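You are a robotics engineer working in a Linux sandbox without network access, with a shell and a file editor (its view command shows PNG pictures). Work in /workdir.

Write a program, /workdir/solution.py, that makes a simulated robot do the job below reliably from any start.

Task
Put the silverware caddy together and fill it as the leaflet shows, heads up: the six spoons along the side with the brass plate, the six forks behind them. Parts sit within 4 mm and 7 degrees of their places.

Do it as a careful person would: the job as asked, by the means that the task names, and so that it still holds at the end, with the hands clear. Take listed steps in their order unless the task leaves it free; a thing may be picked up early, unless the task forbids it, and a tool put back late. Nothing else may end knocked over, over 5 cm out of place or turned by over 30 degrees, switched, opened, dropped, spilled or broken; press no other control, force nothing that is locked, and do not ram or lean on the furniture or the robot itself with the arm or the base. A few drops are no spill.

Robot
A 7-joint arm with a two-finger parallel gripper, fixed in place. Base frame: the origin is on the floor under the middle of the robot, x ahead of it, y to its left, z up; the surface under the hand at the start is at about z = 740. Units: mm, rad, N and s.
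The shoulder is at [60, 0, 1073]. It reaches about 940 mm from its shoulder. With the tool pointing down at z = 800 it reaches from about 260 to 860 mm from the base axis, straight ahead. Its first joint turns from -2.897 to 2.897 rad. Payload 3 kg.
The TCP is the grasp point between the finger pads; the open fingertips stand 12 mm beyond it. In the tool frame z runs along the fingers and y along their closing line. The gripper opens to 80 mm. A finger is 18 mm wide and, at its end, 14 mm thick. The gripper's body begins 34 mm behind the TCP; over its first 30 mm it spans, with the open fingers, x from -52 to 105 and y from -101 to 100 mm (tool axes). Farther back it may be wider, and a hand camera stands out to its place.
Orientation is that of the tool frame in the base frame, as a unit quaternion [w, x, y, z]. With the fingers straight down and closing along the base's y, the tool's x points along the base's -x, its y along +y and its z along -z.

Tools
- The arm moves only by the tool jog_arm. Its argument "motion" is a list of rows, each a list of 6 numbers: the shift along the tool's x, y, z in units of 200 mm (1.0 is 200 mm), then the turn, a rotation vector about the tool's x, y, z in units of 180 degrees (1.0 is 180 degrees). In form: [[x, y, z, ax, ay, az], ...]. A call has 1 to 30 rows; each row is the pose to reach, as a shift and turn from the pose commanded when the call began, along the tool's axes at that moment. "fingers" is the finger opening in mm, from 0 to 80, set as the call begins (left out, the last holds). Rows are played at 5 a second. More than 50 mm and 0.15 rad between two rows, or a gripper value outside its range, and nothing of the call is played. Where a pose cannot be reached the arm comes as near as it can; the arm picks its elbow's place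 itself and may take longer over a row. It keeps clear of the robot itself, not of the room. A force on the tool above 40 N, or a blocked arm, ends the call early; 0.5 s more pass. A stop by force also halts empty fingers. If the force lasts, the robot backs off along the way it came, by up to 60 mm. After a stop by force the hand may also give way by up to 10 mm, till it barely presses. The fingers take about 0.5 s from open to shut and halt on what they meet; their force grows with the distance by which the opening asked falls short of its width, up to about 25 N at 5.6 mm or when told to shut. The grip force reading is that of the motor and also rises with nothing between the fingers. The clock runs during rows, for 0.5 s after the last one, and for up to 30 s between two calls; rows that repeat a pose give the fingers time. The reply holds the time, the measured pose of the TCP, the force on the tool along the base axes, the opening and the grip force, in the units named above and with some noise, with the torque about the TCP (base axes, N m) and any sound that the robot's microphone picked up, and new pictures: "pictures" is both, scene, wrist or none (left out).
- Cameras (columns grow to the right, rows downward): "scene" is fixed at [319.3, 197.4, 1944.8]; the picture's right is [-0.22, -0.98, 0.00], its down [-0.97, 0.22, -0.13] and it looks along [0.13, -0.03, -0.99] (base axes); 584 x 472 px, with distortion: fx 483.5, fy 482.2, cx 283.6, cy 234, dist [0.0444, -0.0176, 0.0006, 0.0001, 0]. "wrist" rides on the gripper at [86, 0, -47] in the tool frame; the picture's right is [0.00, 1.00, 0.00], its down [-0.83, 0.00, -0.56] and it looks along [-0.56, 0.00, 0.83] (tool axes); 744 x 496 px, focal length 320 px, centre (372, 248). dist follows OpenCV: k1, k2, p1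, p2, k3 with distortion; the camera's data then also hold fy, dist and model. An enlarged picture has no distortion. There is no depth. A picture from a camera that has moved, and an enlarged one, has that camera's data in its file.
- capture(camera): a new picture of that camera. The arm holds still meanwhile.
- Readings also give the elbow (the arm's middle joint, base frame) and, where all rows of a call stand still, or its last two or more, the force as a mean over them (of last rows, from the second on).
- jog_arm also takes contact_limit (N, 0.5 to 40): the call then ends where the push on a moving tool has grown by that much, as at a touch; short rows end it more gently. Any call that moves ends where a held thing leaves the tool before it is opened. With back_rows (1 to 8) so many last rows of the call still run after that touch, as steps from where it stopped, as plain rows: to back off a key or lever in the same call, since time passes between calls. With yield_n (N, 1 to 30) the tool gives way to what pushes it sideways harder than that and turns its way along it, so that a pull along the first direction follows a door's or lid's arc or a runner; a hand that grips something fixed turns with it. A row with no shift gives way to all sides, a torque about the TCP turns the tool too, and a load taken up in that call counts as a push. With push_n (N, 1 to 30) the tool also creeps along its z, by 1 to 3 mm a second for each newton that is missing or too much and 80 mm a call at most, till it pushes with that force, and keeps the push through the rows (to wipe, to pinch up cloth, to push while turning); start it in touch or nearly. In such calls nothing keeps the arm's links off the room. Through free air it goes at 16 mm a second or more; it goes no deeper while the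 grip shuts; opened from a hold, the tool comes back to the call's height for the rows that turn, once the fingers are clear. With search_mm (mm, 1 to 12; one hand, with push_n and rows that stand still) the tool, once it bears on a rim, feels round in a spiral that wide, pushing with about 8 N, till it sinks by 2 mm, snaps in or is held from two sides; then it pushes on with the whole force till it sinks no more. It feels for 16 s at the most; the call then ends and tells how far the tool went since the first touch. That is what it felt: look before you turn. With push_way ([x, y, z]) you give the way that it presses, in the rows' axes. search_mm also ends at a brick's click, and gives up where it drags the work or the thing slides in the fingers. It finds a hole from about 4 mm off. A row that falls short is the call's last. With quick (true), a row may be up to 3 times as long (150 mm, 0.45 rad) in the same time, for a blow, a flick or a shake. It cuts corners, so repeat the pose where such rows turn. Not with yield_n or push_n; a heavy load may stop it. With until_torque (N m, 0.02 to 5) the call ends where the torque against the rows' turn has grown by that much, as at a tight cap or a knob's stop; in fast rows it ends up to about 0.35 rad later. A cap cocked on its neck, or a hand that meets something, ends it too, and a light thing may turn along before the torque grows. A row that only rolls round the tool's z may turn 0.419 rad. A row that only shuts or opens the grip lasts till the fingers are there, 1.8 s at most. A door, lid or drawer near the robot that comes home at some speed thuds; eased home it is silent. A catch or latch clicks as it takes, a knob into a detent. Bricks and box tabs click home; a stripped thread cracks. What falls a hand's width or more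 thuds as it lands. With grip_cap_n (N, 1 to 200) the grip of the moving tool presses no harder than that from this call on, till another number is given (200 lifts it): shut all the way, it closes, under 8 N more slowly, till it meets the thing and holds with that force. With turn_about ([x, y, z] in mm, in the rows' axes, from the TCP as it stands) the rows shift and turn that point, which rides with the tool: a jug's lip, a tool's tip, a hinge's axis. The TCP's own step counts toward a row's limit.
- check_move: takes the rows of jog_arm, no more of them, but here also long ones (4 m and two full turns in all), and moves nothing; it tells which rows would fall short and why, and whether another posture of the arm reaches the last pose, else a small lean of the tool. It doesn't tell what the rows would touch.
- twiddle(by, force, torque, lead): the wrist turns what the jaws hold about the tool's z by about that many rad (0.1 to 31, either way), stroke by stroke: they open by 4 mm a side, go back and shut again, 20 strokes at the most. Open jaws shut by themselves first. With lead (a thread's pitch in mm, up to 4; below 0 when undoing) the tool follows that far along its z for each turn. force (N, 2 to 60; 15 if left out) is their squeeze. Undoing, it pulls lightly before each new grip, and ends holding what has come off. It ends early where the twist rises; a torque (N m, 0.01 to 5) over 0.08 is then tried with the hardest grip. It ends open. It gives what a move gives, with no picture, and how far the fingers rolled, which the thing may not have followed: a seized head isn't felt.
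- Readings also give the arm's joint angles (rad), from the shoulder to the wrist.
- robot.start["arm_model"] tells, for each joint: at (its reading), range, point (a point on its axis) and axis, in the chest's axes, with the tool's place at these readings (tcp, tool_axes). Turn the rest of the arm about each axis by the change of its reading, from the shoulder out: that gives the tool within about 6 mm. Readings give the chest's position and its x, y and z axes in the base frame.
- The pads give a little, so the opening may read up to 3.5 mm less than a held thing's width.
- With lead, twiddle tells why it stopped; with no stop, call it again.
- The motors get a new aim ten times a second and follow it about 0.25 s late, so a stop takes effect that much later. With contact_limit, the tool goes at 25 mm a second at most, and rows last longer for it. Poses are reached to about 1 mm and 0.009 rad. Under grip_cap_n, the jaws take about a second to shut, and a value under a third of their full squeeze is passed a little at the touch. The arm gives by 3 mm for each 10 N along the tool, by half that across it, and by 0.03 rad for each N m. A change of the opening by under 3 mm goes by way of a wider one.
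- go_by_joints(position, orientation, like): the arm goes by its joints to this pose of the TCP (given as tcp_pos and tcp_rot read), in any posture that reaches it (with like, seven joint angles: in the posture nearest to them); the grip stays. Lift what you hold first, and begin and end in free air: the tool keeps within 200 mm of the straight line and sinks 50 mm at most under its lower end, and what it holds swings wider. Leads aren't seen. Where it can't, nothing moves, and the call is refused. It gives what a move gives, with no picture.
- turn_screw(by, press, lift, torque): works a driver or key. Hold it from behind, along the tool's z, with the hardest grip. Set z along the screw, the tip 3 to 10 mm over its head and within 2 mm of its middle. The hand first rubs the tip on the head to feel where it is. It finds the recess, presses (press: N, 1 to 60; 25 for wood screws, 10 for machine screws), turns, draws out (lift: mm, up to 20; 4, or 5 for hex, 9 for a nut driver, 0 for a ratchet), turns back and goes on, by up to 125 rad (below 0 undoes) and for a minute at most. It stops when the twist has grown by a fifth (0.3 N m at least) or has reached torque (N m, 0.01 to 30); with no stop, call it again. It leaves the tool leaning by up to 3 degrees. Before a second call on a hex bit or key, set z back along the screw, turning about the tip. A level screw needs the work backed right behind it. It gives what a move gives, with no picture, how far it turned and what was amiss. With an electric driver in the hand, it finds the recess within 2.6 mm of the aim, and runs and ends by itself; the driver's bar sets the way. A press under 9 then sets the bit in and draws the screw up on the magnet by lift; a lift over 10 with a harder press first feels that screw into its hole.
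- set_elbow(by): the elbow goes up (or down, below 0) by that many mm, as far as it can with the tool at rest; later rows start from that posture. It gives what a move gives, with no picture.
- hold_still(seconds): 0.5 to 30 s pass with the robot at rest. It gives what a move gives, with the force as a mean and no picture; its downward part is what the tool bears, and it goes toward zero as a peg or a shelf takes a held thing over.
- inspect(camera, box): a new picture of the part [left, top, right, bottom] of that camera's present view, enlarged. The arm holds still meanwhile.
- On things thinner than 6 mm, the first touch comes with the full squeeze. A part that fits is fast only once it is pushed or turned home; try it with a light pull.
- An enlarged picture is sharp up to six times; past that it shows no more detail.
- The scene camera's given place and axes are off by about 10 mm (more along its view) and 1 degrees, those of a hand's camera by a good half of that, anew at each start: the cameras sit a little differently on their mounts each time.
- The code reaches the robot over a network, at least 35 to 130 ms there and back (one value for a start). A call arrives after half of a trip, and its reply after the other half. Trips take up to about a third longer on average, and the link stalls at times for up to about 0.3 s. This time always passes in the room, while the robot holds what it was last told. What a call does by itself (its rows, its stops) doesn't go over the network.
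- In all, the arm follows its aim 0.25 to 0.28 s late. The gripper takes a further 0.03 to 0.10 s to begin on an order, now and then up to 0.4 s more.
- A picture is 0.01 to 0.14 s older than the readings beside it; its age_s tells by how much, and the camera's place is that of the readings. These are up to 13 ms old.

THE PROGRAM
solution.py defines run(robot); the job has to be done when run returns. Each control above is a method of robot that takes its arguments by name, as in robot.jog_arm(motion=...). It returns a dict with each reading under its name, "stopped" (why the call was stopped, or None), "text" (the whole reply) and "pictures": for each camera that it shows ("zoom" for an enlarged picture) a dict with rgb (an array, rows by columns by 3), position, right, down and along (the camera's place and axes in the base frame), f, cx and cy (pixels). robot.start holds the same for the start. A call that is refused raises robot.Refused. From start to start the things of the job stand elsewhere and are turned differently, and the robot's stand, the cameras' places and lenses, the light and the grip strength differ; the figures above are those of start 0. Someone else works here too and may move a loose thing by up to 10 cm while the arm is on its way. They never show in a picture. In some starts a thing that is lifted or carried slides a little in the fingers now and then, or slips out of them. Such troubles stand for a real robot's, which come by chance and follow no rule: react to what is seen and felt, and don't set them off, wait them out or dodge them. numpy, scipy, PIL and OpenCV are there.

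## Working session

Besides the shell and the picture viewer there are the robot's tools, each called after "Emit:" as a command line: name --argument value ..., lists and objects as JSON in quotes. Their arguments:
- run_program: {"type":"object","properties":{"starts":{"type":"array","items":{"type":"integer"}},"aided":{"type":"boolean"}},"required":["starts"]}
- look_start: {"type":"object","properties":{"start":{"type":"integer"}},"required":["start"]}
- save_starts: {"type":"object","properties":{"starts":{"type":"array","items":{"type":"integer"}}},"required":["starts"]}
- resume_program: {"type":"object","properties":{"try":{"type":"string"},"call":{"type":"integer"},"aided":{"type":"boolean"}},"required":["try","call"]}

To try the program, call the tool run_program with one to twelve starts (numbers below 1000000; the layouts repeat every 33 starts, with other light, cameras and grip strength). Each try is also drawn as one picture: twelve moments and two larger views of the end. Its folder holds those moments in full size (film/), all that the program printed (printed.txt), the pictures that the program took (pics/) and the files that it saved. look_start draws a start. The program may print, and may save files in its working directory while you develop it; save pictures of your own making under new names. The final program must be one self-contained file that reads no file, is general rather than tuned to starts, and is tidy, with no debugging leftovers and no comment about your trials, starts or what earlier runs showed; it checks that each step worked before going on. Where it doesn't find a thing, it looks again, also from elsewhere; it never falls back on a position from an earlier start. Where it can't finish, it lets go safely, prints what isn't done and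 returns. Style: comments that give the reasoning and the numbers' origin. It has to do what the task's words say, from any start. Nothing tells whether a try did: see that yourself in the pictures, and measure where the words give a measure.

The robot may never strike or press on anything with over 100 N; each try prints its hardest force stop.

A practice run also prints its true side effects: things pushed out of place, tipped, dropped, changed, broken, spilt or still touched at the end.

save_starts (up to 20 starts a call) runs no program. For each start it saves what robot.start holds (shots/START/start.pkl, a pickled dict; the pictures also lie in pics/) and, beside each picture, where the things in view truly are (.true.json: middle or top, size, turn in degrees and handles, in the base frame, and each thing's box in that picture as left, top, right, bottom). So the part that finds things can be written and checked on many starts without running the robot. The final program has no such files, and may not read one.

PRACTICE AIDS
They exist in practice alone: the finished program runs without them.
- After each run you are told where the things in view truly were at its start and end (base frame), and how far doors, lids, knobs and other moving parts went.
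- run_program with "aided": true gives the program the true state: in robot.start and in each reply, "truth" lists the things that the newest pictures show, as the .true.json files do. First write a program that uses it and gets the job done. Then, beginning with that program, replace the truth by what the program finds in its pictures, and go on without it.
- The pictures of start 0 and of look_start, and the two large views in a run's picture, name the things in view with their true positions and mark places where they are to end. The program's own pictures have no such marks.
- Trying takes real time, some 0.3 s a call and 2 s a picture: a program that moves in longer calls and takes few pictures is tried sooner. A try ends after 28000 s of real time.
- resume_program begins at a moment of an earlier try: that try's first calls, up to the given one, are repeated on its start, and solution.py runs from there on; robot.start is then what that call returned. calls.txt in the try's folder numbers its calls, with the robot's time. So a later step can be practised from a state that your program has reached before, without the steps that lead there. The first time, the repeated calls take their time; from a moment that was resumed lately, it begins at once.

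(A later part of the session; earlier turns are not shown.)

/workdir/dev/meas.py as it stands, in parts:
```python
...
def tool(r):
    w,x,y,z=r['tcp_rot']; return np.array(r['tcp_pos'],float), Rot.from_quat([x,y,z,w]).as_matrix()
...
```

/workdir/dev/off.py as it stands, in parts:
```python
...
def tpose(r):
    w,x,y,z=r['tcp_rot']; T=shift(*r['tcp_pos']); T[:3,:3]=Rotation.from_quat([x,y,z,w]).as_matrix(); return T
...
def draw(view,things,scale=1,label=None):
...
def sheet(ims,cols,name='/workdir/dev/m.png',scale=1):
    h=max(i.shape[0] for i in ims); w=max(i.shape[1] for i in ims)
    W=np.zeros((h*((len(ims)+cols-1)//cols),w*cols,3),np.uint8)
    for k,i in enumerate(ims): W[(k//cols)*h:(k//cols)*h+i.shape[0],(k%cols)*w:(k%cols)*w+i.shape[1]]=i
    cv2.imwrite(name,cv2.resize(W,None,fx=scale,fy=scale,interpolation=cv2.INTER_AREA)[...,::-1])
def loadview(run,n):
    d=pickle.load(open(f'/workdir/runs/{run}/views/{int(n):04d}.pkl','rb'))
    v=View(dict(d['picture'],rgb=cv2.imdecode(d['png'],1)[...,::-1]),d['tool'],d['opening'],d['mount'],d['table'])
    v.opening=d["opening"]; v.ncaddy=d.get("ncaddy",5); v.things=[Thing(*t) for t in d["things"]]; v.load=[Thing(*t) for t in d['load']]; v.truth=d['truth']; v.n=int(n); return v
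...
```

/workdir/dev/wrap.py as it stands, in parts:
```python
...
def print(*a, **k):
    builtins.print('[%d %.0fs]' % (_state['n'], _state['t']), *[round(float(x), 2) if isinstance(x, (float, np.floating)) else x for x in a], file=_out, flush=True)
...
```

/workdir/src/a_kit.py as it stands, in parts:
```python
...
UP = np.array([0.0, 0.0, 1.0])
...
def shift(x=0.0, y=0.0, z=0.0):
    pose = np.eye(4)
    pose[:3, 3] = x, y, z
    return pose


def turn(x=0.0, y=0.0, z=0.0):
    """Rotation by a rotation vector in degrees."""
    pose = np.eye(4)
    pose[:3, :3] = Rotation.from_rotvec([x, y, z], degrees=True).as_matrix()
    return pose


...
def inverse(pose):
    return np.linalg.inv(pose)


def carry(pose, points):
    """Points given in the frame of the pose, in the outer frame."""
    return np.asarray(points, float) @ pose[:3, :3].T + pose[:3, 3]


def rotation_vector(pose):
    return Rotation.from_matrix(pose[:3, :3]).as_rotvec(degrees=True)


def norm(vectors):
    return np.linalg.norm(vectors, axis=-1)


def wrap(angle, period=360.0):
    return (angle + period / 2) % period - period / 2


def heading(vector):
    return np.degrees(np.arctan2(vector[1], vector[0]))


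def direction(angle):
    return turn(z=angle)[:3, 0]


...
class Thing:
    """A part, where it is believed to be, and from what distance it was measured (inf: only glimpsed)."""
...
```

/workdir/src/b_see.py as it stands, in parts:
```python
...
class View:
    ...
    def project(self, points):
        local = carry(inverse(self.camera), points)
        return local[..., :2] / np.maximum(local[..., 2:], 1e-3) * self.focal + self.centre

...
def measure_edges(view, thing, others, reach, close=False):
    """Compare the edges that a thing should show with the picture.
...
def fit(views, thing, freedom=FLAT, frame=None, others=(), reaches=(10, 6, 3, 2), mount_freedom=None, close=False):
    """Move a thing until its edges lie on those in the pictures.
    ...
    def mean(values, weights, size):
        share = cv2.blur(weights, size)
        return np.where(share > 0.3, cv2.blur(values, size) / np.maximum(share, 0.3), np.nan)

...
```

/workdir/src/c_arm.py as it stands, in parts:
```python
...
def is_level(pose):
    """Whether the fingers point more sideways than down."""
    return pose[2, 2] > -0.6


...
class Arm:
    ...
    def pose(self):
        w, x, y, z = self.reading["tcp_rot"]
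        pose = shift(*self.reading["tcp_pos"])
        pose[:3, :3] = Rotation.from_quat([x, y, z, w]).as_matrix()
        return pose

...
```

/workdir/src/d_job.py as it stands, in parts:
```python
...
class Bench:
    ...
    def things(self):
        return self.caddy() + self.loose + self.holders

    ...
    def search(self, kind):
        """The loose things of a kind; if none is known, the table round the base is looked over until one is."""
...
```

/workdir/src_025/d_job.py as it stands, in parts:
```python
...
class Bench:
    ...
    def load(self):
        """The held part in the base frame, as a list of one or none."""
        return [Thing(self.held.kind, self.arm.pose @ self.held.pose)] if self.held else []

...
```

```bash
cd /workdir; grep -v "check would" runs/032_start51/out.txt | awk -F'[][ ]' '$2>=326' | cut -c1-200 | head -90; sed -n 340,368p runs/032_start51/calls.log | cut -c1-250
```

```text
[338 938s] bring near [694.1  138.43 747.8 ] to [661.39 165.87 747.8 ] 80 0 0 -20
[339 950s] last look spoon 0.75 [-0.75 -0.21  0.  ]
[343 956s] grasp spoon 14.3 [-0.05 -0.19  1.5 ]
[351 980s] stand spoon [665.55 168.56 747.8 ] [ 0.   -8.38 90.  ] 24.0
[352 986s] last look spoon 0.83 [-2.69 -1.8   0.  ]
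[357 998s] grasp spoon 13.8 [-0.19  0.58 -0.25]
[360 1009s] held spoon 55 0.62 [-4.98  0.91 -0.41] [-1.53 22.8  -0.3 ] [11.01  2.4  31.59]
[363 1019s] stop spoon 2.12 [-0.47 -1.53 35.97] [-0.09, 0.04, -0.01]
[364 1028s] search [-11.97 -15.13  -4.43]
[368 1040s] Trouble: the spoon does not stand in its hole.
[369 1041s]    truth [] tcp [ 568.2  292.2 1014.2]
[375 1052s] base 0.77 [0.65 0.56 0.  ]
[376 1054s] stock ('spoon', -66.0, -34.0) 0 False
[376 1054s] stock ('spoon', -22.0, -34.0) 0 False
[376 1054s] stock ('spoon', 22.0, -34.0) 0 False
[376 1054s] stock ('spoon', 66.0, -34.0) 0 False
[376 1054s] stock ('spoon', 110.0, -34.0) 0 False
[395 1059s] bring near [739.37  97.84 747.8 ] to [249.72 582.73 747.8 ] 80 0 -30 0
[396 1070s] last look spoon 0.95 [-0.2   0.49  0.  ]
[401 1076s] grasp spoon 14.0 [ 0.53  0.01 -0.15]
[408 1111s] stand spoon [250.34 583.17 747.8 ] [ 0.   -8.38 90.  ] 24.0
[409 1120s] last look spoon 0.7 [-0.52 -0.36  0.  ]
[412 1124s] grasp spoon 13.9 [-0.46  0.02  1.11]
[416 1149s] held spoon 7 0.64 [ 0.16  0.06 -0.37] [ 0.73 -0.96 -0.2 ] [-0.24  0.06 -1.84]
[420 1159s] stop spoon 3.52 [-0.47 -0.06  4.57] [-0.06, 0.06, 0.03]
[425 1173s] identify spoon ('spoon', 0) 0.74 (0.46, ('spoon', -160)) 0.74
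[432 1191s] grasp spoon 7.8 [-0.22 -0.21 -0.99]
[432 1191s] pinch -73.13 [0.1, -0.6, -0.1] [0.0, -0.01, 0.0] [  27.   21.    4.  115.    0.   42. -133.]
[434 1196s] held spoon 2 0.81 [-0.22 -0.04 -0.55] [ 0.87 -0.36 -0.26] [-1.21 -2.52 -0.43]
[440 1207s] stop spoon 1.0 [0.09 0.71 1.14] [-0.02, 0.01, 0.02]
[443 1214s] stock ('spoon', -66.0, -34.0) 0 True
[443 1214s] FITTED ('spoon', -66.0, -34.0) [] [447.32 432.97 846.58] -40.38 real 1795 cpu 237
[473 1219s] bring near [760.65  56.55 747.8 ] to [248.46 581.21 747.8 ] 50 0 -30 0
[474 1230s] last look spoon 0.95 [-0.01  0.59  0.  ]
[477 1234s] grasp spoon 14.1 [-0.54 -0.3  -1.  ]
[484 1271s] stand spoon [248.41 581.04 747.8 ] [ 0.   -8.38 90.  ] 24.0
[485 1280s] last look spoon 0.69 [-0.55 -0.04  0.  ]
[488 1284s] grasp spoon 14.0 [ 0.68  0.11 -0.71]
[492 1313s] held spoon 55 0.59 [ 2.14 -0.09 -1.39] [ 0.18 -0.4   0.03] [ 1.98 -0.21 -2.  ]
[495 1326s] stop spoon 7.14 [-0.06 -0.09  6.84] [-0.11, 0.18, 0.0]
[500 1340s] identify spoon ('spoon', 0) 0.76 (0.47, ('spoon', -160)) 0.76
[505 1359s] grasp spoon 8.1 [ 0.17  0.12 -0.31]
[505 1359s] pinch -73.13 [-1.2, 0.5, 0.2] [-0.04, 0.03, -0.03] [  22.   21.   10.  115.   -2.   42. -131.]
[507 1365s] held spoon 2 0.76 [-1.14 -0.03  0.21] [ 0.59  0.16 -0.2 ] [-0.66 -1.72  0.3 ]
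[510 1373s] stop spoon 1.0 [ 0.12 -0.4   1.3 ] [-0.04, 0.0, 0.04]
[513 1380s] stock ('spoon', -22.0, -34.0) 0 True
[513 1380s] FITTED ('spoon', -22.0, -34.0) [] [480.84 404.46 846.58] -40.38 real 2106 cpu 291
[521 1386s] bring near [803.46  20.96 747.8 ] to [667.53 170.42 747.8 ] 80 180 -15 0
[523 1398s] last look spoon 0.92 [-0.65  0.13  0.  ]
[527 1404s] grasp spoon 13.9 [ 0.16 -0.53 -0.08]
[533 1420s] stand spoon [669.56 172.77 747.8 ] [ 0.   -8.38 90.  ] 24.0
[534 1428s] last look spoon 0.81 [-2.17 -1.91  0.  ]
[537 1432s] grasp spoon 14.2 [-0.05 -0.49  0.43]
[540 1444s] held spoon 55 0.6 [ 5.62  0.06 -2.12] [ 1.07 -0.5  -0.06] [ 5.41 -0.29 -2.88]
[546 1459s] stop spoon 9.76 [-0.21 -0.72  9.67] [-0.07, 0.02, -0.01]
[551 1474s] identify spoon ('spoon', 0) 0.75 (0.49, ('spoon', -160)) 0.75
[559 1493s] grasp spoon 7.9 [ 0.06 -0.24  0.01]
[559 1493s] pinch -73.13 [-0.4, -0.9, -0.2] [-0.02, 0.01, 0.01] [  28.   21.    3.  115.    1.   42. -133.]
[561 1498s] held spoon 2 0.75 [-0.96  0.08  0.41] [ 0.72  0.07 -0.33] [-0.72 -1.99  0.51]
[568 1510s] stop spoon 1.0 [0.2  0.01 0.98] [0.03, 0.0, -0.02]
[571 1517s] stock ('spoon', 22.0, -34.0) 0 True
[571 1517s] FITTED ('spoon', 22.0, -34.0) [] [514.35 375.95 846.58] -40.38 real 2313 cpu 317
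[595 1522s] bring near [922.87  64.96 747.8 ] to [671.55 174.63 747.8 ] 10 0 20 0
[596 1531s] last look spoon 0.89 [-0.57 -0.2   0.  ]
[602 1538s] grasp spoon 14.2 [ 0.32 -0.5   1.11]
[609 1560s] stand spoon [673.75 176.51 747.8 ] [ 0.   -8.38 90.  ] 24.0
[610 1567s] last look spoon 0.84 [-2.49 -2.16  0.  ]
[616 1580s] grasp spoon 14.1 [1.33 0.73 1.21]
[619 1591s] held spoon 55 0.66 [-11.87   1.12   5.09] [-1.54 24.03 -0.21] [ 5.79  2.53 37.86]
[623 1605s] stop spoon 1 [-0.83 -0.32 18.1 ] [-0.08, 0.0, 0.02]
[624 1611s] search [-10.73 -13.52 -11.9 ]
[628 1624s] Trouble: the spoon does not stand in its hole.
[629 1625s]    truth [] tcp [ 567.4  292.9 1014.1]
[635 1636s] base 0.7 [ 0.12 -0.09  0.  ]
[636 1639s] stock ('spoon', 66.0, -34.0) 0 False
[636 1639s] stock ('spoon', 110.0, -34.0) 0 False
[638 1646s] Trouble: the spoon cannot be brought within reach.
[639 1666s]    truth [] tcp [520.7 313.9 977.2]
[645 1676s] base 0.68 [-0.01  0.13  0.  ]
[646 1679s] stock ('spoon', 66.0, -34.0) 0 False
[646 1679s] stock ('spoon', 110.0, -34.0) 0 False
[647 1682s] Trouble: the spoon cannot be brought within reach.
[648 1701s]    truth [] tcp [518.7 314.7 975.4]
[654 1712s] base 0.7 [0.94 0.42 0.  ]
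[655 1714s] stock ('spoon', 66.0, -34.0) 0 False
[655 1714s] stock ('spoon', 110.0, -34.0) 0 False
[656 1717s] Trouble: the spoon cannot be brought within reach.
[657 1736s]    truth [] tcp [516.9 317.4 975.1]
[663 1747s] base 0.73 [0.19 0.13 0.  ]
[664 1749s] stock ('spoon', 66.0, -34.0) 0 False
340 jog_arm 3 {} -> 951.3 [684.9, 130.4, 773.6] [-0.001, -0.228, 0.974, 0.001] F [-0.2, 0.6, 0.3] T [0.03, 0.0, 0.0] w 36.9 0.0 J [ 24.  42. -12. 105.  15.  34. -24.]  
341 jog_arm 1 {} -> 952.1 [685.7, 129.5, 773.3] [-0.001, -0.228, 0.974, 0.001] F [-1.0, 0.3, 0.3] T [0.0, -0.03, 0.03] w 36.9 0.1 J [ 24.  42. -12. 105.  15.  34. -24.]  
342 jog_arm 7 {'contact_limit': 3.0} -> 954.1 [685.4, 129.6, 756.0] [-0.001, -0.228, 0.974, 0.001] F [-0.4, 0.3, -0.4] T [-0.02, 0.02, -0.02] w 36.9 0.0 J [ 23.  45. -12. 104.  15.  33. -24.]  
343 jog_arm 3 {'fingers': 0.0} -> 955.5 [685.5, 129.7, 756.3] [0.001, -0.228, 0.974, -0.004] F [0.23, -0.15, 0.42] T [-0.01, -0.01, 0.03] w 14.3 36.7 J [ 24.  44. -12. 104.  15.  33. -24.]  
344 jog_arm 3 {} -> 956.7 [685.4, 129.7, 779.8] [0.0, -0.227, 0.974, -0.004] F [0.2, -0.9, 0.0] T [-0.01, 0.0, -0.06] w 14.3 36.9 J [ 24.  41. -13. 105.  14.  35. -23.]  
345 jog_arm 30 {} -> 965.3 [669.3, 175.8, 787.3] [-0.001, 0.929, 0.371, 0.002] F [0.5, -0.6, 0.0] T [0.04, -0.01, 0.04] w 14.3 37.1 J [  -5.   42.   22.  106.  -25.   36. -192.]  
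346 jog_arm 1 {} -> 966.1 [669.4, 175.6, 787.3] [-0.001, 0.928, 0.374, 0.002] F [0.3, -0.06, -0.13] T [0.02, 0.02, -0.02] w 14.3 37.7 J [  -5.   42.   22.  106.  -25.   36. -192.]  
347 jog_arm 11 {'contact_limit': 3.0} -> 968.9 [670.5, 173.8, 756.8] [-0.001, 0.927, 0.374, 0.002] F [0.3, -0.5, 0.0] T [0.04, 0.0, 0.0] w 14.3 37.1 J [  -4.   46.   20.  105.  -26.   34. -191.]  
348 jog_arm 3 {'fingers': 22.3} -> 970.3 [670.5, 173.8, 756.8] [-0.001, 0.929, 0.371, 0.001] F [0.0, 0.08, 0.1] T [-0.02, 0.02, 0.05] w 22.2 0.0 J [  -4.   46.   20.  105.  -26.   34. -191.]  
349 jog_arm 3 {} -> 971.5 [670.3, 173.3, 785.5] [-0.001, 0.929, 0.37, 0.001] F [0.7, 0.2, -0.1] T [0.02, -0.04, -0.01] w 22.2 0.1 J [  -6.   42.   22.  106.  -25.   36. -192.]  
350 jog_arm 30 {'fingers': 80.0} -> 978.7 [658.7, 169.5, 936.1] [-0.025, -0.265, 0.964, -0.006] F [0.5, 0.3, 0.2] T [0.02, 0.05, -0.02] w 80.0 0.1 J [ 16.  23.  -0. 107.  -1.  53. -14.]  
351 jog_arm 4 {'fingers': 80.0, 'pictures': 'wrist'} -> 980.1 [657.2, 168.9, 936.2] [-0.025, -0.136, 0.99, -0.003] F [0.18, 0.07, -0.2] T [-0.01, -0.01, 0.01] w 80.0 0.1 J [ 18.  23.  -2. 108.   1.  53.  -1.]  
352 jog_arm 13 {'fingers': 24.0, 'pictures': 'wrist'} -> 986.2 [667.8, 170.4, 792.2] [0.081, -0.367, 0.926, 0.031] F [0.32, 0.03, -0.77] T [-0.02, 0.02, 0.02] w 23.7 0.1 J [ 11.  36.   5. 114.   5.  20. -34.]  
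353 jog_arm 13 {'fingers': 80.0, 'pictures': 'wrist'} -> 989.6 [661.1, 170.6, 936.0] [-0.028, -0.137, 0.99, -0.004] F [-0.11, -0.14, -0.01] T [0.02, 0.03, 0.0] w 80.0 0.0 J [ 17.  23.  -1. 107.   1.  53.  -0.]  
354 jog_arm 13 {'fingers': 24.0} -> 994.0 [666.7, 171.0, 794.7] [0.083, -0.367, 0.926, 0.033] F [0.07, -0.03, -0.52] T [-0.01, -0.02, 0.02] w 24.4 0.0 J [ 11.  36.   4. 115.   7.  20. -35.]  
355 jog_arm 3 {} -> 995.2 [667.0, 169.7, 772.7] [0.083, -0.367, 0.926, 0.033] F [-0.6, -0.1, -0.1] T [0.0, -0.02, -0.03] w 24.4 0.1 J [ 11.  39.   4. 114.   7.  19. -35.]  
356 jog_arm 6 {'contact_limit': 3.0} -> 997.0 [667.6, 169.7, 756.3] [0.078, -0.367, 0.926, 0.032] F [0.6, 0.4, 0.4] T [0.0, 0.0, 0.0] w 24.4 0.0 J [ 11.  41.   4. 113.   7.  18. -35.]  
357 jog_arm 3 {'fingers': 0.0} -> 998.4 [667.5, 169.6, 755.9] [0.078, -0.367, 0.926, 0.032] F [-0.14, -0.11, 0.27] T [0.0, 0.0, -0.01] w 13.8 37.0 J [ 11.  41.   4. 113.   7.  18. -35.]  
358 jog_arm 3 {} -> 999.6 [666.7, 170.3, 780.8] [0.077, -0.367, 0.927, 0.032] F [-0.6, -0.3, 0.3] T [0.0, 0.0, 0.01] w 13.8 36.7 J [ 11.  38.   4. 114.   6.  20. -35.]  
359 jog_arm 30 {} -> 1007.0 [596.3, 220.6, 942.8] [-0.359, 0.574, 0.668, 0.309] F [-0.8, 0.2, -0.6] T [0.04, 0.0, 0.0] w 13.8 36.9 J [  8.  20.   1. 119.  66.  65.  46.]  
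360 jog_arm 8 {'pictures': 'wrist'} -> 1009.2 [560.1, 243.7, 941.8] [-0.385, 0.611, 0.462, 0.515] F [-0.03, 0.14, -0.2] T [-0.01, 0.0, 0.0] w 13.8 37.4 J [  4.  15.   6. 137. 108.  68.  26.]  
361 jog_arm 4 {} -> 1014.4 [580.4, 314.4, 943.3] [-0.296, 0.699, 0.532, 0.376] F [-0.3, -1.1, -0.7] T [0.0, 0.03, 0.01] w 13.8 37.1 J [ 15.  15.  10. 127.  96.  39.  48.]  
362 jog_arm 2 {} -> 1015.3 [578.9, 314.0, 928.4] [-0.297, 0.698, 0.531, 0.376] F [-0.2, -0.1, -0.3] T [-0.02, 0.01, 0.01] w 13.8 36.9 J [ 15.  17.  10. 126.  97.  39.  45.]  
363 jog_arm 26 {'contact_limit': 7.0} -> 1019.3 [578.6, 312.8, 884.4] [-0.295, 0.7, 0.532, 0.375] F [-1.0, -0.5, 0.0] T [-0.09, 0.04, -0.01] w 13.9 37.2 J [ 17.  23.   8. 125. 102.  39.  39.] stopped in row 17: the force on the tool changed by as muc
364 jog_arm 5 {'push_n': 8.0, 'search_mm': 4.0, 'push_way': [-0.8383149757063739, 0.013990570355580212, 0.545006665507448]} -> 1027.5 [567.1, 299.2, 844.0] [-0.282, 0.705, 0.535, 0.371] F [-2.28, -2.56, 2.86] T [-0.03, 0.02, -0.01] w 13.9 37.1 J [ 16
365 jog_arm 3 {'fingers': 21.9} -> 1028.7 [567.1, 299.2, 844.0] [-0.282, 0.705, 0.535, 0.371] F [-0.12, -0.03, 0.35] T [0.01, 0.0, -0.03] w 21.9 0.1 J [ 16.  26.   8. 126. 106.  39.  32.]  
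366 jog_arm 3 {} -> 1029.9 [558.6, 268.2, 866.0] [-0.282, 0.706, 0.534, 0.371] F [-0.1, -0.2, 0.4] T [0.02, 0.01, 0.0] w 21.9 0.0 J [ 14.  21.   7. 131. 102.  41.  34.]  
367 jog_arm 29 {'fingers': 80.0, 'pictures': 'wrist'} -> 1036.7 [552.6, 327.1, 1014.9] [0.103, 0.074, 0.992, -0.009] F [-0.09, 0.06, 0.17] T [0.01, 0.0, -0.03] w 79.6 0.0 J [ 28.   7.   7. 121. -13.  44.  53.]  
368 jog_arm 13 {'fingers': 80.0, 'pictures': 'wrist'} -> 1040.2 [568.2, 292.2, 1014.3] [0.086, -0.58, 0.808, 0.061] F [-0.5, -0.4, 0.7] T [-0.01, -0.02, 0.0] w 79.6 0.1 J [ 17.   6.  12. 122.  10.  43. -50.]  
```

```bash
cd /workdir; sed -n 11,18p runs/032_start49/calls.log | cut -c1-230;  sed -n 26,35p runs/032_start49/calls.log | cut -c1-300; sed -n 46,52p runs/032_start49/calls.log | cut -c1-400; cat dev/show.py
```

```text
11 jog_arm 14 {'fingers': 80.0, 'pictures': 'wrist'} -> 42.6 [463.5, 491.3, 1051.4] [-0.062, -0.427, 0.901, -0.033] F [-0.75, 0.13, -0.02] T [-0.03, 0.05, 0.01] w 79.7 0.1 J [ 59.  21. -10.  91.   3.  76.  -2.]  
12 jog_arm 10 {'fingers': 80.0, 'pictures': 'wrist'} -> 49.2 [686.0, 357.4, 1052.2] [-0.068, -0.259, 0.963, -0.018] F [0.24, -0.18, -0.06] T [-0.02, -0.02, 0.03] w 79.7 0.0 J [ 38.  42. -15.  59.   9.  88.  -5.]  
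13 jog_arm 14 {'fingers': 80.0, 'pictures': 'wrist'} -> 57.6 [410.6, 450.0, 990.2] [0.096, -0.394, 0.913, 0.041] F [-0.04, 0.07, -0.2] T [0.01, 0.03, 0.02] w 79.7 0.1 J [ 60.   5.  -8. 129.  -1.  34.   6.]  
14 jog_arm 8 {'fingers': 80.0, 'pictures': 'wrist'} -> 64.0 [534.8, 306.3, 989.5] [0.104, -0.118, 0.987, 0.011] F [0.3, -0.9, -0.2] T [-0.01, 0.02, 0.03] w 79.7 0.1 J [ 50.   4. -17. 130.  -5.  35.  24.]  
15 jog_arm 12 {'fingers': 80.0, 'pictures': 'wrist'} -> 71.6 [448.6, 504.6, 929.6] [-0.024, -0.441, 0.897, -0.011] F [-0.2, 0.35, -0.39] T [-0.02, 0.01, 0.01] w 79.7 0.1 J [ 58.  26.  -6. 104.   3.  54.  -2.]  
16 jog_arm 3 {'fingers': 80.0, 'pictures': 'wrist'} -> 76.8 [448.6, 504.6, 929.7] [-0.023, -0.445, 0.895, -0.012] F [-0.1, -0.4, 0.3] T [0.0, 0.01, -0.01] w 79.7 0.0 J [ 58.  26.  -6. 104.   3.  54.  -3.]  
17 jog_arm 7 {'fingers': 80.0, 'pictures': 'wrist'} -> 83.3 [426.0, 476.2, 1028.9] [-0.023, -0.445, 0.895, -0.012] F [-0.23, -0.04, -0.37] T [-0.01, 0.02, 0.03] w 79.7 0.1 J [ 60.  13.  -8. 107.   2.  63.  -2.]  
18 jog_arm 7 {'fingers': 80.0, 'pictures': 'wrist'} -> 89.9 [448.0, 505.1, 929.4] [-0.023, -0.441, 0.897, -0.012] F [0.05, -0.13, -0.85] T [0.02, 0.02, 0.0] w 79.7 0.1 J [ 58.  26.  -6. 104.   3.  54.  -2.]  
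26 jog_arm 9 {'fingers': 80.0, 'pictures': 'wrist'} -> 110.5 [465.7, 492.0, 1052.6] [-0.061, -0.428, 0.901, -0.028] F [-0.45, 0.08, -0.34] T [-0.02, 0.03, 0.0] w 79.7 0.1 J [44. 21.  7. 91. -3. 76.  1.]  
27 jog_arm 10 {'fingers': 80.0, 'pictures': 'wrist'} -> 117.7 [686.9, 356.9, 1052.8] [-0.067, -0.257, 0.964, -0.018] F [0.8, -0.1, 0.1] T [0.01, 0.02, 0.02] w 79.7 0.1 J [31. 41. -3. 59.  2. 88. -1.]  
28 jog_arm 10 {'fingers': 80.0, 'pictures': 'wrist'} -> 124.8 [533.4, 305.9, 990.4] [0.103, -0.115, 0.988, 0.011] F [-0.11, -0.24, -0.77] T [0.0, -0.02, -0.02] w 79.7 0.1 J [ 37.   4.  -3. 130.  -7.  35.  25.]  
29 jog_arm 7 {'fingers': 80.0, 'pictures': 'wrist'} -> 131.5 [409.5, 448.5, 990.1] [0.098, -0.394, 0.913, 0.041] F [0.0, 0.9, 0.2] T [0.02, 0.0, -0.02] w 79.7 0.0 J [ 44.   4.   8. 130.  -3.  34.   8.]  
30 jog_arm 17 {'fingers': 3.0} -> 139.8 [712.4, 564.7, 798.5] [0.203, -0.34, 0.915, 0.076] F [0.12, -0.07, -0.52] T [0.0, 0.04, 0.0] w 3.3 0.1 J [40. 74.  3. 48. -3. 33.  1.]  
31 jog_arm 11 {'contact_limit': 3.0} -> 142.6 [713.0, 563.5, 768.1] [0.203, -0.34, 0.915, 0.076] F [-0.3, 0.3, 0.0] T [0.04, 0.02, 0.02] w 3.3 0.0 J [40. 79.  3. 43. -3. 33.  1.]  
32 jog_arm 12 {'contact_limit': 3.0} -> 144.9 [707.4, 554.3, 768.6] [0.203, -0.34, 0.915, 0.076] F [0.8, 0.5, -0.9] T [-0.02, 0.02, 0.0] w 3.3 0.0 J [39. 74.  3. 52. -3. 29.  1.] stopped in row 8: the force on the tool changed by as much as was aske {'stopped in row 8': "the force on the tool change
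33 jog_arm 11 {} -> 147.7 [699.1, 541.7, 774.7] [0.21, -0.343, 0.912, 0.079] F [11.8, 13.5, 3.6] T [0.03, -0.13, 0.25] w 3.2 0.0 J [38. 68.  3. 63. -4. 23.  1.]  
34 jog_arm 1 {} -> 148.5 [700.0, 542.4, 772.5] [0.205, -0.341, 0.914, 0.077] F [-0.3, 0.4, 5.0] T [-0.08, 0.01, -0.04] w 3.2 0.0 J [39. 69.  3. 61. -4. 25.  1.]  
35 jog_arm 4 {} -> 150.1 [701.3, 543.0, 918.1] [0.203, -0.34, 0.915, 0.076] F [-0.3, -0.3, -0.5] T [0.0, -0.01, 0.02] w 3.2 0.0 J [38. 53.  3. 68. -4. 34.  1.]  
46 jog_arm 14 {'fingers': 80.0, 'pictures': 'wrist'} -> 193.0 [458.1, 488.5, 1052.5] [-0.06, -0.429, 0.901, -0.028] F [-0.86, -0.57, -0.12] T [0.03, -0.02, 0.01] w 79.6 0.1 J [44. 20.  8. 93. -3. 75.  1.]  
47 jog_arm 10 {'fingers': 80.0, 'pictures': 'wrist'} -> 199.5 [674.7, 346.0, 1051.6] [-0.069, -0.256, 0.964, -0.018] F [0.5, 0.7, 0.4] T [-0.04, -0.01, 0.04] w 79.6 0.0 J [30. 37. -0. 66.  0. 85. -1.]  
48 jog_arm 10 {'fingers': 80.0, 'pictures': 'wrist'} -> 206.6 [533.2, 307.2, 989.6] [0.105, -0.114, 0.988, 0.012] F [0.18, 0.21, -0.77] T [0.01, 0.01, 0.0] w 79.6 0.0 J [ 34.   4.  -0. 130.  -7.  35.  26.]  
49 jog_arm 7 {'fingers': 80.0, 'pictures': 'wrist'} -> 212.8 [409.3, 449.9, 990.2] [0.094, -0.392, 0.914, 0.042] F [-0.67, 0.39, 0.07] T [-0.01, -0.02, -0.01] w 79.6 0.2 J [ 42.   5.  11. 129.  -3.  34.   8.]  
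50 jog_arm 18 {'fingers': 3.0} -> 220.6 [747.1, 527.1, 799.7] [0.247, -0.311, 0.914, 0.082] F [0.79, 0.32, -0.31] T [-0.02, 0.02, 0.0] w 2.5 0.1 J [36. 72.  2. 54. -4. 24.  2.]  
51 jog_arm 11 {'contact_limit': 3.0} -> 223.6 [746.1, 527.1, 771.3] [0.246, -0.311, 0.914, 0.082] F [0.3, 0.5, 1.0] T [-0.01, 0.02, -0.03] w 2.5 0.0 J [36. 77.  2. 50. -4. 24.  2.] stopped in row 11: the force on the tool changed by as much as was ask {'stopped in row 11': "the force on the tool changed by as much as was asked; the commanded pose now lies on the row's line, as far along as the too
52 jog_arm 1 {'pictures': 'wrist'} -> 224.4 [746.2, 527.1, 771.4] [0.246, -0.311, 0.914, 0.082] F [0.12, 0.04, 0.29] T [0.0, 0.07, -0.01] w 2.5 0.1 J [36. 77.  2. 50. -4. 24.  2.]  
# show.py run cols scale n1 n2 ... (prefix n with ~ for no overlay)
exec(open('/workdir/dev/off.py').read())
run=sys.argv[1]; ims=[]
for a in sys.argv[4:]:
    if ':' in a: run,a=a.split(':')
    v=loadview(run,a.lstrip('~')); ims.append(draw(v,[] if a[0]=='~' else v.things+v.load,label=run+' '+a))
sheet(ims,int(sys.argv[2]),scale=float(sys.argv[3]))
```

```bash
cd /workdir; python3 dev/show.py 032_start51 3 0.62 352 360 416 ~360 ~619 ~492 540 639 363 2>&1 | tail -3; ls runs/032_start51/views | sed -n '95,125p' | tr '\n' ' '
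```

```text
    v=loadview(run,a.lstrip('~')); ims.append(draw(v,[] if a[0]=='~' else v.things+v.load,label=run+' '+a))
  File "<string>", line 31, in loadview
FileNotFoundError: [Errno 2] No such file or directory: '/workdir/runs/032_start51/views/0363.pkl'
0444.pkl 0474.pkl 0484.pkl 0485.pkl 0492.pkl 0499.pkl 0500.pkl 0507.pkl 0513.pkl 0514.pkl 0523.pkl 0533.pkl 0534.pkl 0540.pkl 0550.pkl 0551.pkl 0561.pkl 0571.pkl 0572.pkl 0596.pkl 0609.pkl 0610.pkl 0611.pkl 0619.pkl 0627.pkl 0628.pkl 0629.pkl 0635.pkl 0636.pkl 0637.pkl 0638.pkl 
```

```bash
cd /workdir; python3 dev/show.py 032_start51 3 0.65 352 360 416 ~360 ~619 ~492 540 ~638 ~368
```

```text
(no output)
```

View /workdir/dev/m.png

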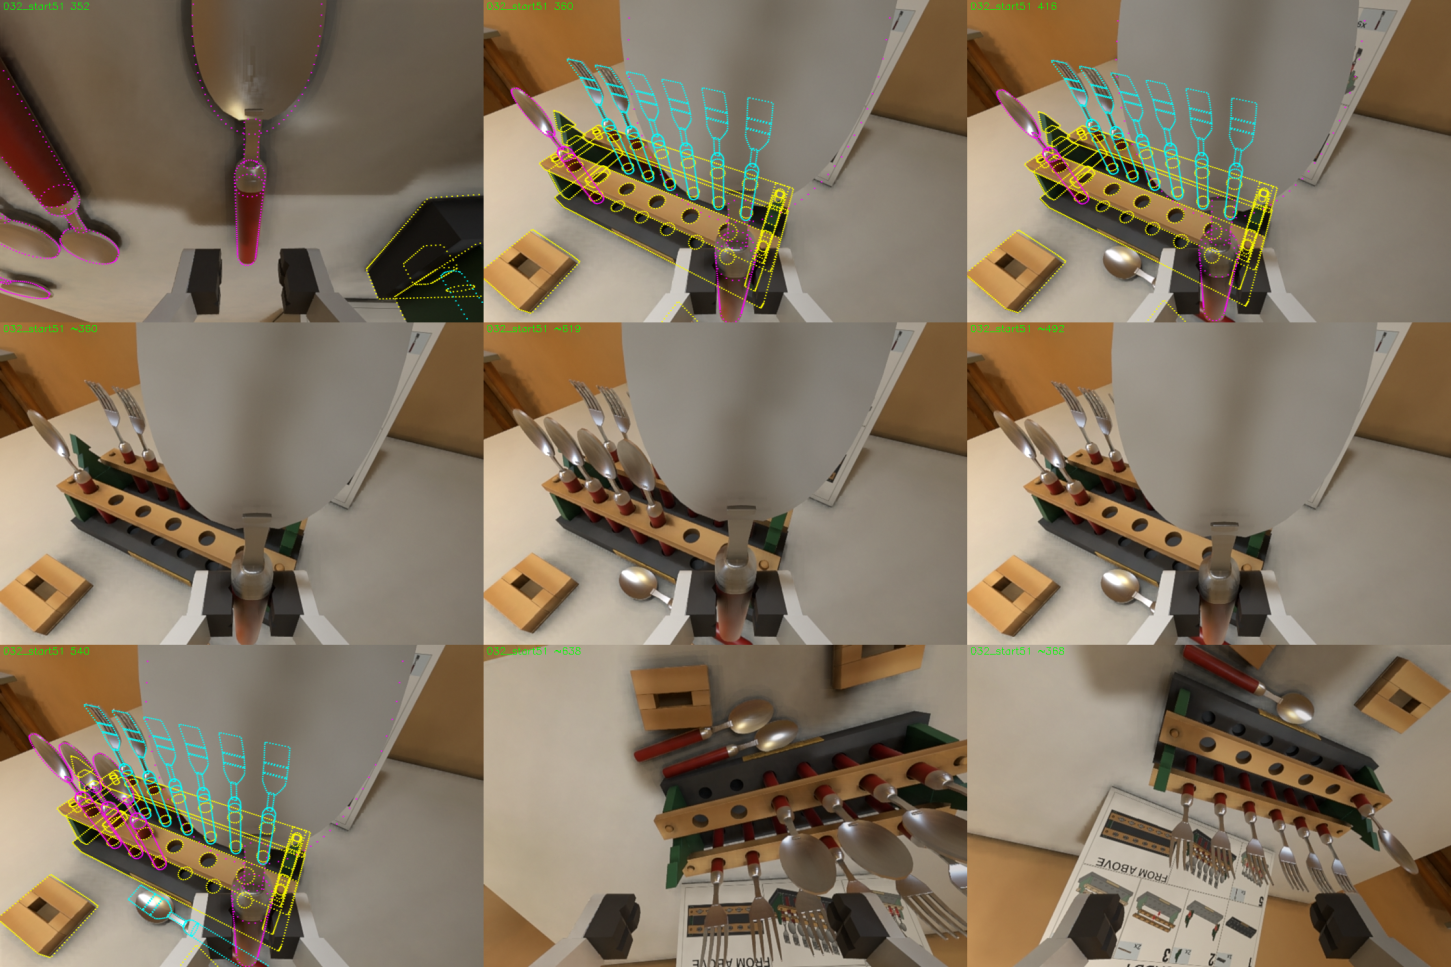

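```bash
cd /workdir; cat > dev/t31.py <<'EOF'
exec(open('/workdir/dev/off.py').read())
run='032_start51'; ims=[]
for n in (360,416,492,540,619):
    v=loadview(run,n); caddy=v.things[:v.ncaddy]; held=inverse(v.tool)@v.load[0].pose; out=[]
    for slide,swing in [(s,0) for s in (-12,-8,-4,0,4,8)]+[(0,21),(6,21),(0,12),(0,-12)]:
        t=Thing('spoon',shift(z=-slide)@v.tool@turn(y=swing)@held)
        fit([v],t,(2,.6,4,2,4,.5),v.tool,caddy,(8,5,3,2),close=True)
        pts,rate,off,found=measure_edges(v,t,caddy,2.5,close=True)
        hits,tel=found&(abs(off)<1.5),1-(rate@v.tool[:3,1]/norm(rate))**2
        ch=inverse(v.tool)@t.pose@inverse(held)
        out.append('%d/%d: %.2f %.2f n%d x%.1f z%.1f a%.0f'%(slide,swing,hits.mean(),hits@tel/tel.sum(),len(hits),ch[0,3],ch[2,3],rotation_vector(ch)[1]))
        if n in(360,619) and (slide,swing) in((-4,0),(0,21)):
            im=draw(v,[],1)
            for p,h in zip(v.project(pts),hits): cv2.circle(im,tuple(p.round().astype(int).tolist()),2,(0,255,0) if h else (255,0,0),-1)
            ims.append(im[:,170:700])
    print(n,*out,sep='\n   ')
v=loadview(run,351); w=loadview(run,352); ims.append(draw(v,w.things,3)[300:796,850:1380]); v=loadview(run,609); w=loadview(run,610); ims.append(draw(v,w.things,2)[150:646,480:1010])
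sheet(ims,3)
EOF
python3 dev/t31.py
```

```text
360
   -12/0: 0.55 0.35 n89 x10.1 z-3.2 a-0
   -8/0: 0.71 0.69 n90 x7.7 z-2.9 a-0
   -4/0: 0.58 0.46 n88 x3.1 z-1.1 a-0
   0/0: 0.58 0.48 n89 x2.3 z-0.5 a-0
   4/0: 0.38 0.20 n85 x-3.0 z-0.2 a-0
   8/0: 0.38 0.26 n86 x-8.4 z-0.6 a-2
   0/21: 0.17 0.17 n12 x-0.3 z-1.6 a20
   6/21: 0.63 0.65 n101 x-5.0 z-0.4 a23
   0/12: 0.10 0.11 n96 x-0.8 z-2.1 a9
   0/-12: 0.29 0.34 n75 x4.3 z-1.9 a-11
416
   -12/0: 0.37 0.22 n91 x11.6 z-3.8 a-1
   -8/0: 0.50 0.36 n92 x6.7 z-2.5 a-1
   -4/0: 0.62 0.66 n88 x3.7 z-2.2 a-0
   0/0: 0.72 0.56 n89 x0.2 z-0.4 a-1
   4/0: 0.71 0.56 n90 x0.1 z-0.3 a-1
   8/0: 0.40 0.25 n92 x-7.9 z-0.1 a-0
   0/21: 0.14 0.14 n7 x-0.0 z0.0 a21
   6/21: 0.35 0.37 n23 x-5.7 z1.5 a22
   0/12: 0.29 0.31 n90 x-0.2 z0.8 a14
   0/-12: 0.60 0.52 n88 x1.3 z-0.9 a-1
492
   -12/0: 0.43 0.22 n90 x8.9 z-2.6 a-1
   -8/0: 0.43 0.26 n89 x8.0 z-2.3 a-1
   -4/0: 0.67 0.61 n85 x2.5 z-1.6 a-0
   0/0: 0.69 0.50 n88 x-0.2 z-0.4 a-1
   4/0: 0.52 0.40 n93 x-2.4 z0.5 a0
   8/0: 0.42 0.23 n83 x-6.6 z-1.0 a-1
   0/21: 0.17 0.17 n12 x-0.1 z0.6 a22
   6/21: 0.32 0.32 n19 x-6.1 z-1.4 a19
   0/12: 0.28 0.28 n88 x3.0 z-0.8 a12
   0/-12: 0.27 0.38 n75 x1.4 z-2.0 a-11
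540
   -12/0: 0.45 0.27 n91 x10.9 z-3.8 a-0
   -8/0: 0.70 0.73 n93 x7.3 z-3.0 a-0
   -4/0: 0.61 0.49 n88 x3.8 z-1.2 a-1
   0/0: 0.59 0.47 n88 x3.4 z-1.2 a-1
   4/0: 0.38 0.26 n86 x-2.9 z-1.0 a-1
   8/0: 0.29 0.17 n89 x-8.5 z-0.8 a-2
   0/21: 0.18 0.18 n11 x-0.2 z-0.0 a21
   6/21: 0.24 0.25 n21 x-4.6 z-0.7 a20
   0/12: 0.30 0.26 n90 x0.3 z1.0 a13
   0/-12: 0.29 0.35 n75 x5.1 z-2.6 a-13
619
   -12/0: 0.46 0.32 n95 x10.5 z-3.2 a-0
   -8/0: 0.64 0.51 n96 x5.9 z-2.3 a-0
   -4/0: 0.68 0.53 n92 x3.3 z-0.9 a-1
   0/0: 0.60 0.51 n93 x2.5 z-0.7 a-0
   4/0: 0.42 0.28 n88 x-4.7 z-0.0 a-0
   8/0: 0.33 0.17 n87 x-6.4 z-0.0 a-0
   0/21: nan nan n0 x-0.0 z0.0 a21
   6/21: 0.29 0.29 n14 x-5.6 z-0.0 a21
   0/12: 0.29 0.20 n90 x0.7 z0.8 a12
   0/-12: 0.34 0.39 n77 x5.5 z-3.1 a-13/workdir/dev/t31.py:11: RuntimeWarning: Mean of empty slice.
  out.append('%d/%d: %.2f %.2f n%d x%.1f z%.1f a%.0f'%(slide,swing,hits.mean(),hits@tel/tel.sum(),len(hits),ch[0,3],ch[2,3],rotation_vector(ch)[1]))
numpy/_core/_methods.py:144: RuntimeWarning: invalid value encountered in scalar divide
  ret = ret.dtype.type(ret / rcount)
/workdir/dev/t31.py:11: RuntimeWarning: invalid value encountered in scalar divide
  out.append('%d/%d: %.2f %.2f n%d x%.1f z%.1f a%.0f'%(slide,swing,hits.mean(),hits@tel/tel.sum(),len(hits),ch[0,3],ch[2,3],rotation_vector(ch)[1]))
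```

View /workdir/dev/m.png

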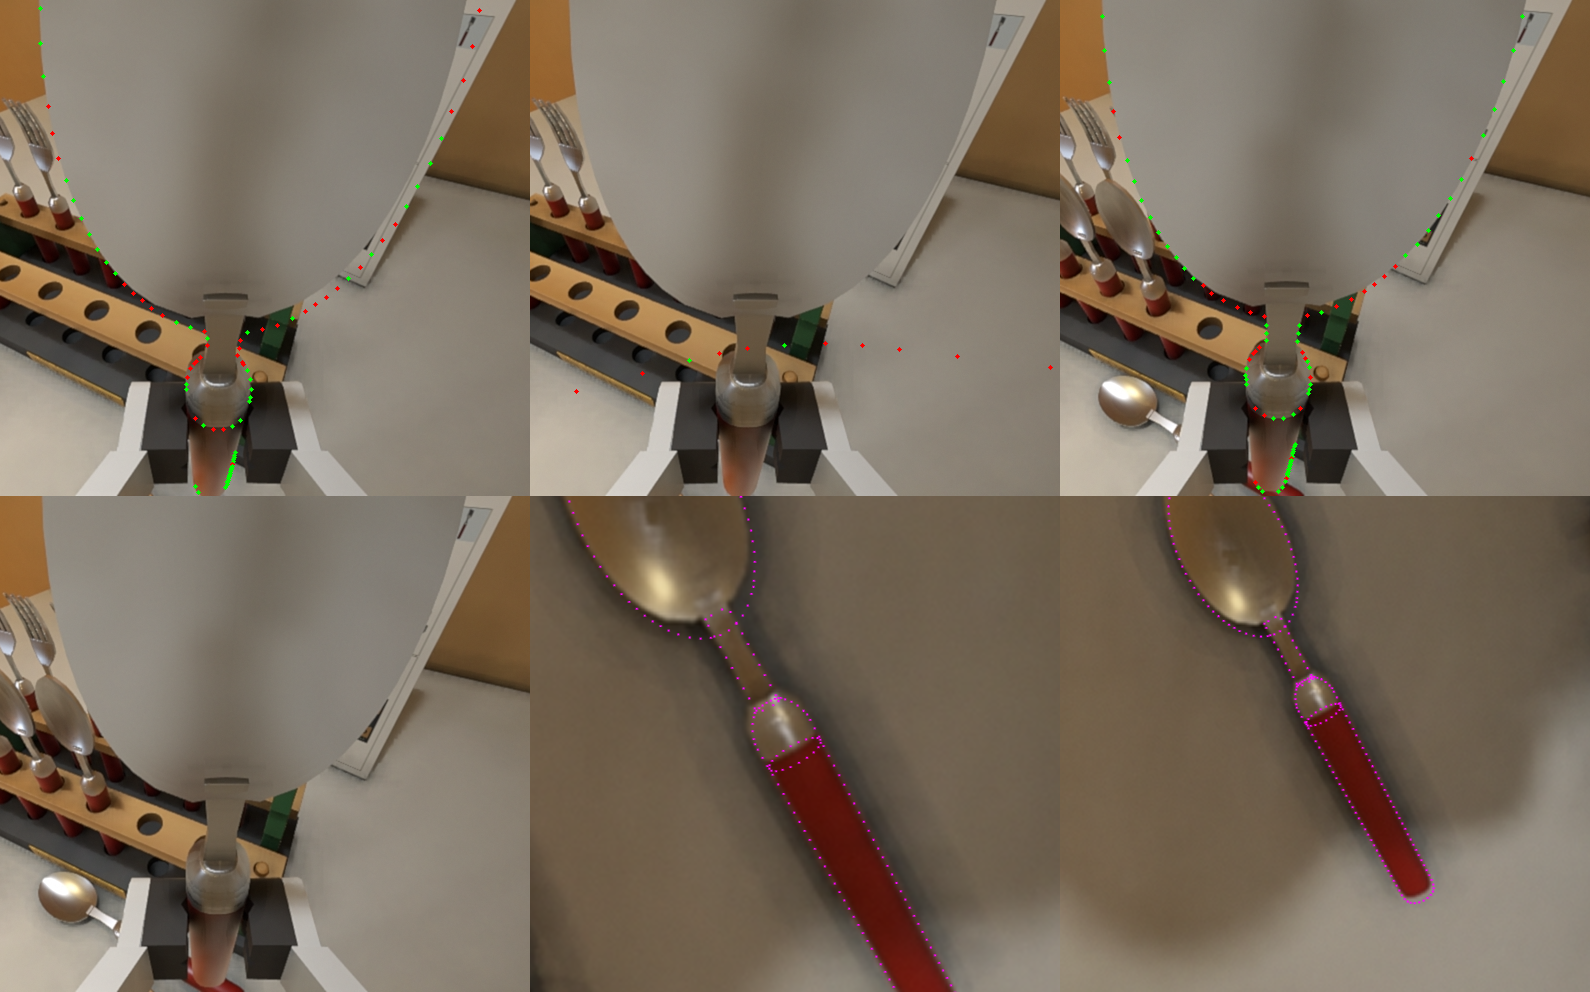

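```bash
cd /workdir; cat > dev/t32.py <<'EOF'
exec(open('/workdir/dev/off.py').read())
import re,ast
S=np.array([60,0,1073.])
def swing(pose):
    s=carry(inverse(pose),S); phi=wrap(heading(s)-59)+59; pc=np.clip(phi,-117,207)
    d=s-(88*direction(pc)-207*UP); D=norm(d)
    al=np.degrees(np.arccos(min(1,(392.8**2+D*D-326.6**2)/(2*392.8*D))))+12.1
    return phi,719-D,np.degrees(np.arcsin(np.clip(d@direction(pc+90)/D/np.sin(np.radians(al)),-1,1)))
rows=[]
for f in sorted(glob.glob('runs/0[23]*/calls.log')):
    if int(f[5:8])<22: continue
    for l in open(f):
        m=re.search(r'^(\d+) jog_arm \d+ (\{.*?\}) -> \S+ (\[.*?\]) (\[.*?\])',l)
        if not m: continue
        T=tpose(dict(tcp_pos=ast.literal_eval(m[3]),tcp_rot=ast.literal_eval(m[4])))
        if is_level(T): continue
        J=re.search(r' J (\[.*?\])',l); oor=re.search(r"out of reach.*?'(row .*?)'",l.replace("can': ","can"))
        p,sl,sw=swing(T)
        if abs(sw)>1 or oor: rows.append((abs(sw),p,sl,f[5:17],m[1],m[2][:20],J and J[1],oor and oor[1][:110]))
rows.sort(key=lambda r:-r[0])
print(len(rows),sum(r[-1] is not None for r in rows))
seen=set()
for r in rows:
    k=(r[3],round(r[1]/3),round(r[2]/20))
    if k not in seen and (r[0]>22 or r[-1]): seen.add(k); print('%.0f phi %.0f slack %.0f'%r[:3],*r[3:])
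EOF
python3 dev/t32.py | head -70
```

```text
923 37
90 phi 235 slack 29 028_start18/ 472 {'fingers': 24.0, 'p None row 5 (row 5: joint 2, 7 at its end (1 is at the shoulder); short by 12.0 mm and 0.0 rad)
90 phi 228 slack 11 028_start18/ 477 {} None row 7 (row 7: joint 7 at its end (1 is at the shoulder); short by 8.0 mm and 0.0 rad)
90 phi 222 slack 0 028_start18/ 478 {} None row 1 (row 1: joint 7 at its end (1 is at the shoulder); short by 5.0 mm and 0.017 rad)
90 phi 235 slack 41 028_start18/ 546 {} None None
44 phi 239 slack 153 025_start74/ 459 {'contact_limit': 3. None None
43 phi 238 slack 153 025_start74/ 460 {'fingers': 22.3} None None
43 phi 238 slack 170 025_start74/ 461 {} None None
40 phi 223 slack 15 025_start74/ 455 {'contact_limit': 3. None None
37 phi 223 slack 38 028_start18/ 433 {'fingers': 24.0} None None
35 phi 225 slack 82 025_start75/ 446 {'fingers': 24.0} None None
34 phi 223 slack 51 025_start67/ 436 {'fingers': 24.0} None None
34 phi 225 slack 83 023_start42/ 380 {'fingers': 24.0} None None
34 phi 223 slack 52 023_start34/ 369 {'fingers': 24.0} None None
32 phi 223 slack 79 025_start75/ 451 {'fingers': 0.0} None None
32 phi 223 slack 83 023_start42/ 381 {'fingers': 24.0, 'p None None
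32 phi 221 slack 48 025_start67/ 440 {'fingers': 0.0} None None
31 phi 221 slack 48 023_start34/ 373 {'fingers': 0.0} None None
30 phi 225 slack 147 025_start110 442 {'fingers': 24.0} None None
30 phi 225 slack 144 023_start44/ 368 {'fingers': 24.0} None None
29 phi 225 slack 147 024_start77/ 435 {'fingers': 24.0} None None
29 phi 224 slack 97 025_start68/ 500 {'contact_limit': 3. None None
29 phi 224 slack 98 023_start35/ 412 {'contact_limit': 3. None None
29 phi 225 slack 146 022_start11/ 352 {'fingers': 24.0} None None
28 phi 224 slack 111 023_start35/ 414 {} None None
28 phi 223 slack 102 023_start35/ 411 {'pictures': 'wrist' None None
27 phi 223 slack 142 025_start110 445 {'contact_limit': 3. None None
27 phi 223 slack 144 023_start44/ 415 {'fingers': 0.0} None None
27 phi 223 slack 146 024_start77/ 438 {} None None
27 phi 223 slack 148 022_start11/ 353 {'fingers': 24.0, 'p None None
27 phi 222 slack 108 025_start67/ 395 {'fingers': 24.0} None None
26 phi 218 slack 33 023_start40/ 426 {'fingers': 24.0} None None
26 phi 222 slack 110 028_start20/ 389 {'fingers': 24.0} None None
26 phi 222 slack 111 023_start34/ 342 {'fingers': 24.0} None None
25 phi 217 slack 32 025_start74/ 416 {'fingers': 24.0} None None
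25 phi 217 slack 32 023_start38/ 354 {'fingers': 24.0} None None
25 phi 218 slack 35 025_start73/ 457 {'fingers': 24.0} None None
25 phi 220 slack 70 023_start37/ 394 {'fingers': 24.0} None None
25 phi 220 slack 72 023_start37/ 436 {'fingers': 24.0} None None
25 phi 217 slack 34 025_start71/ 421 {'fingers': 24.0} None None
24 phi 221 slack 110 025_start67/ 396 {'fingers': 24.0, 'p None None
24 phi 220 slack 75 024_start70/ 465 {'fingers': 24.0} None None
24 phi 221 slack 110 028_start20/ 390 {'fingers': 24.0, 'p None None
24 phi 217 slack 32 023_start35/ 376 {'fingers': 24.0} None None
24 phi 218 slack 37 025_start74/ 452 {'fingers': 37.0} None None
24 phi 216 slack 29 023_start40/ 433 {'fingers': 0.0} None None
24 phi 217 slack 34 025_start73/ 412 {'fingers': 24.0} None None
24 phi 217 slack 33 025_start68/ 505 {'fingers': 24.0} None None
24 phi 217 slack 31 023_start40/ 429 {} None None
24 phi 217 slack 32 024_start74/ 413 {'fingers': 24.0} None None
24 phi 220 slack 106 028_start20/ 393 {'fingers': 0.0} None None
24 phi 220 slack 105 023_start34/ 346 {'fingers': 0.0} None None
24 phi 220 slack 111 023_start34/ 343 {'fingers': 24.0, 'p None None
23 phi 216 slack 17 023_start35/ 408 {'contact_limit': 3. None None
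23 phi 216 slack 30 025_start74/ 464 {'fingers': 24.0} None None
23 phi 216 slack 30 025_start71/ 424 {} None None
23 phi 216 slack 29 024_start74/ 417 {'contact_limit': 3. None None
23 phi 216 slack 28 023_start38/ 358 {'fingers': 0.0} None None
23 phi 216 slack 29 025_start68/ 459 {'contact_limit': 3. None None
23 phi 218 slack 51 028_start18/ 527 {'fingers': 24.0} None None
22 phi 216 slack 27 025_start73/ 417 {'fingers': 0.0} None None
22 phi 218 slack 49 028_start18/ 513 {'fingers': 24.0} None None
0 phi 197 slack 225 023_start33/ 366 {'fingers': 24.0, 'p None row 1 (row 1: joint 1, 7 at its end (1 is at the shoulder); short by 23.0 mm and 0.0 rad)
0 phi 6 slack 0 022_start0/c 225 {'fingers': 24.0, 'p None row 2 (row 2: the arm is stretched; short by 5.0 mm and 0.122 rad)
0 phi 196 slack 224 023_start33/ 357 {'fingers': 24.0, 'p None row 1 (row 1: joint 1, 7 at its end (1 is at the shoulder); short by 23.0 mm and 0.0 rad)
0 phi 28 slack 247 028_start20/ 33 {'pictures': 'wrist' None row 9 (row 9: joint 1 at its end (1 is at the shoulder); short by 8.0 mm and 0.052 rad)
```

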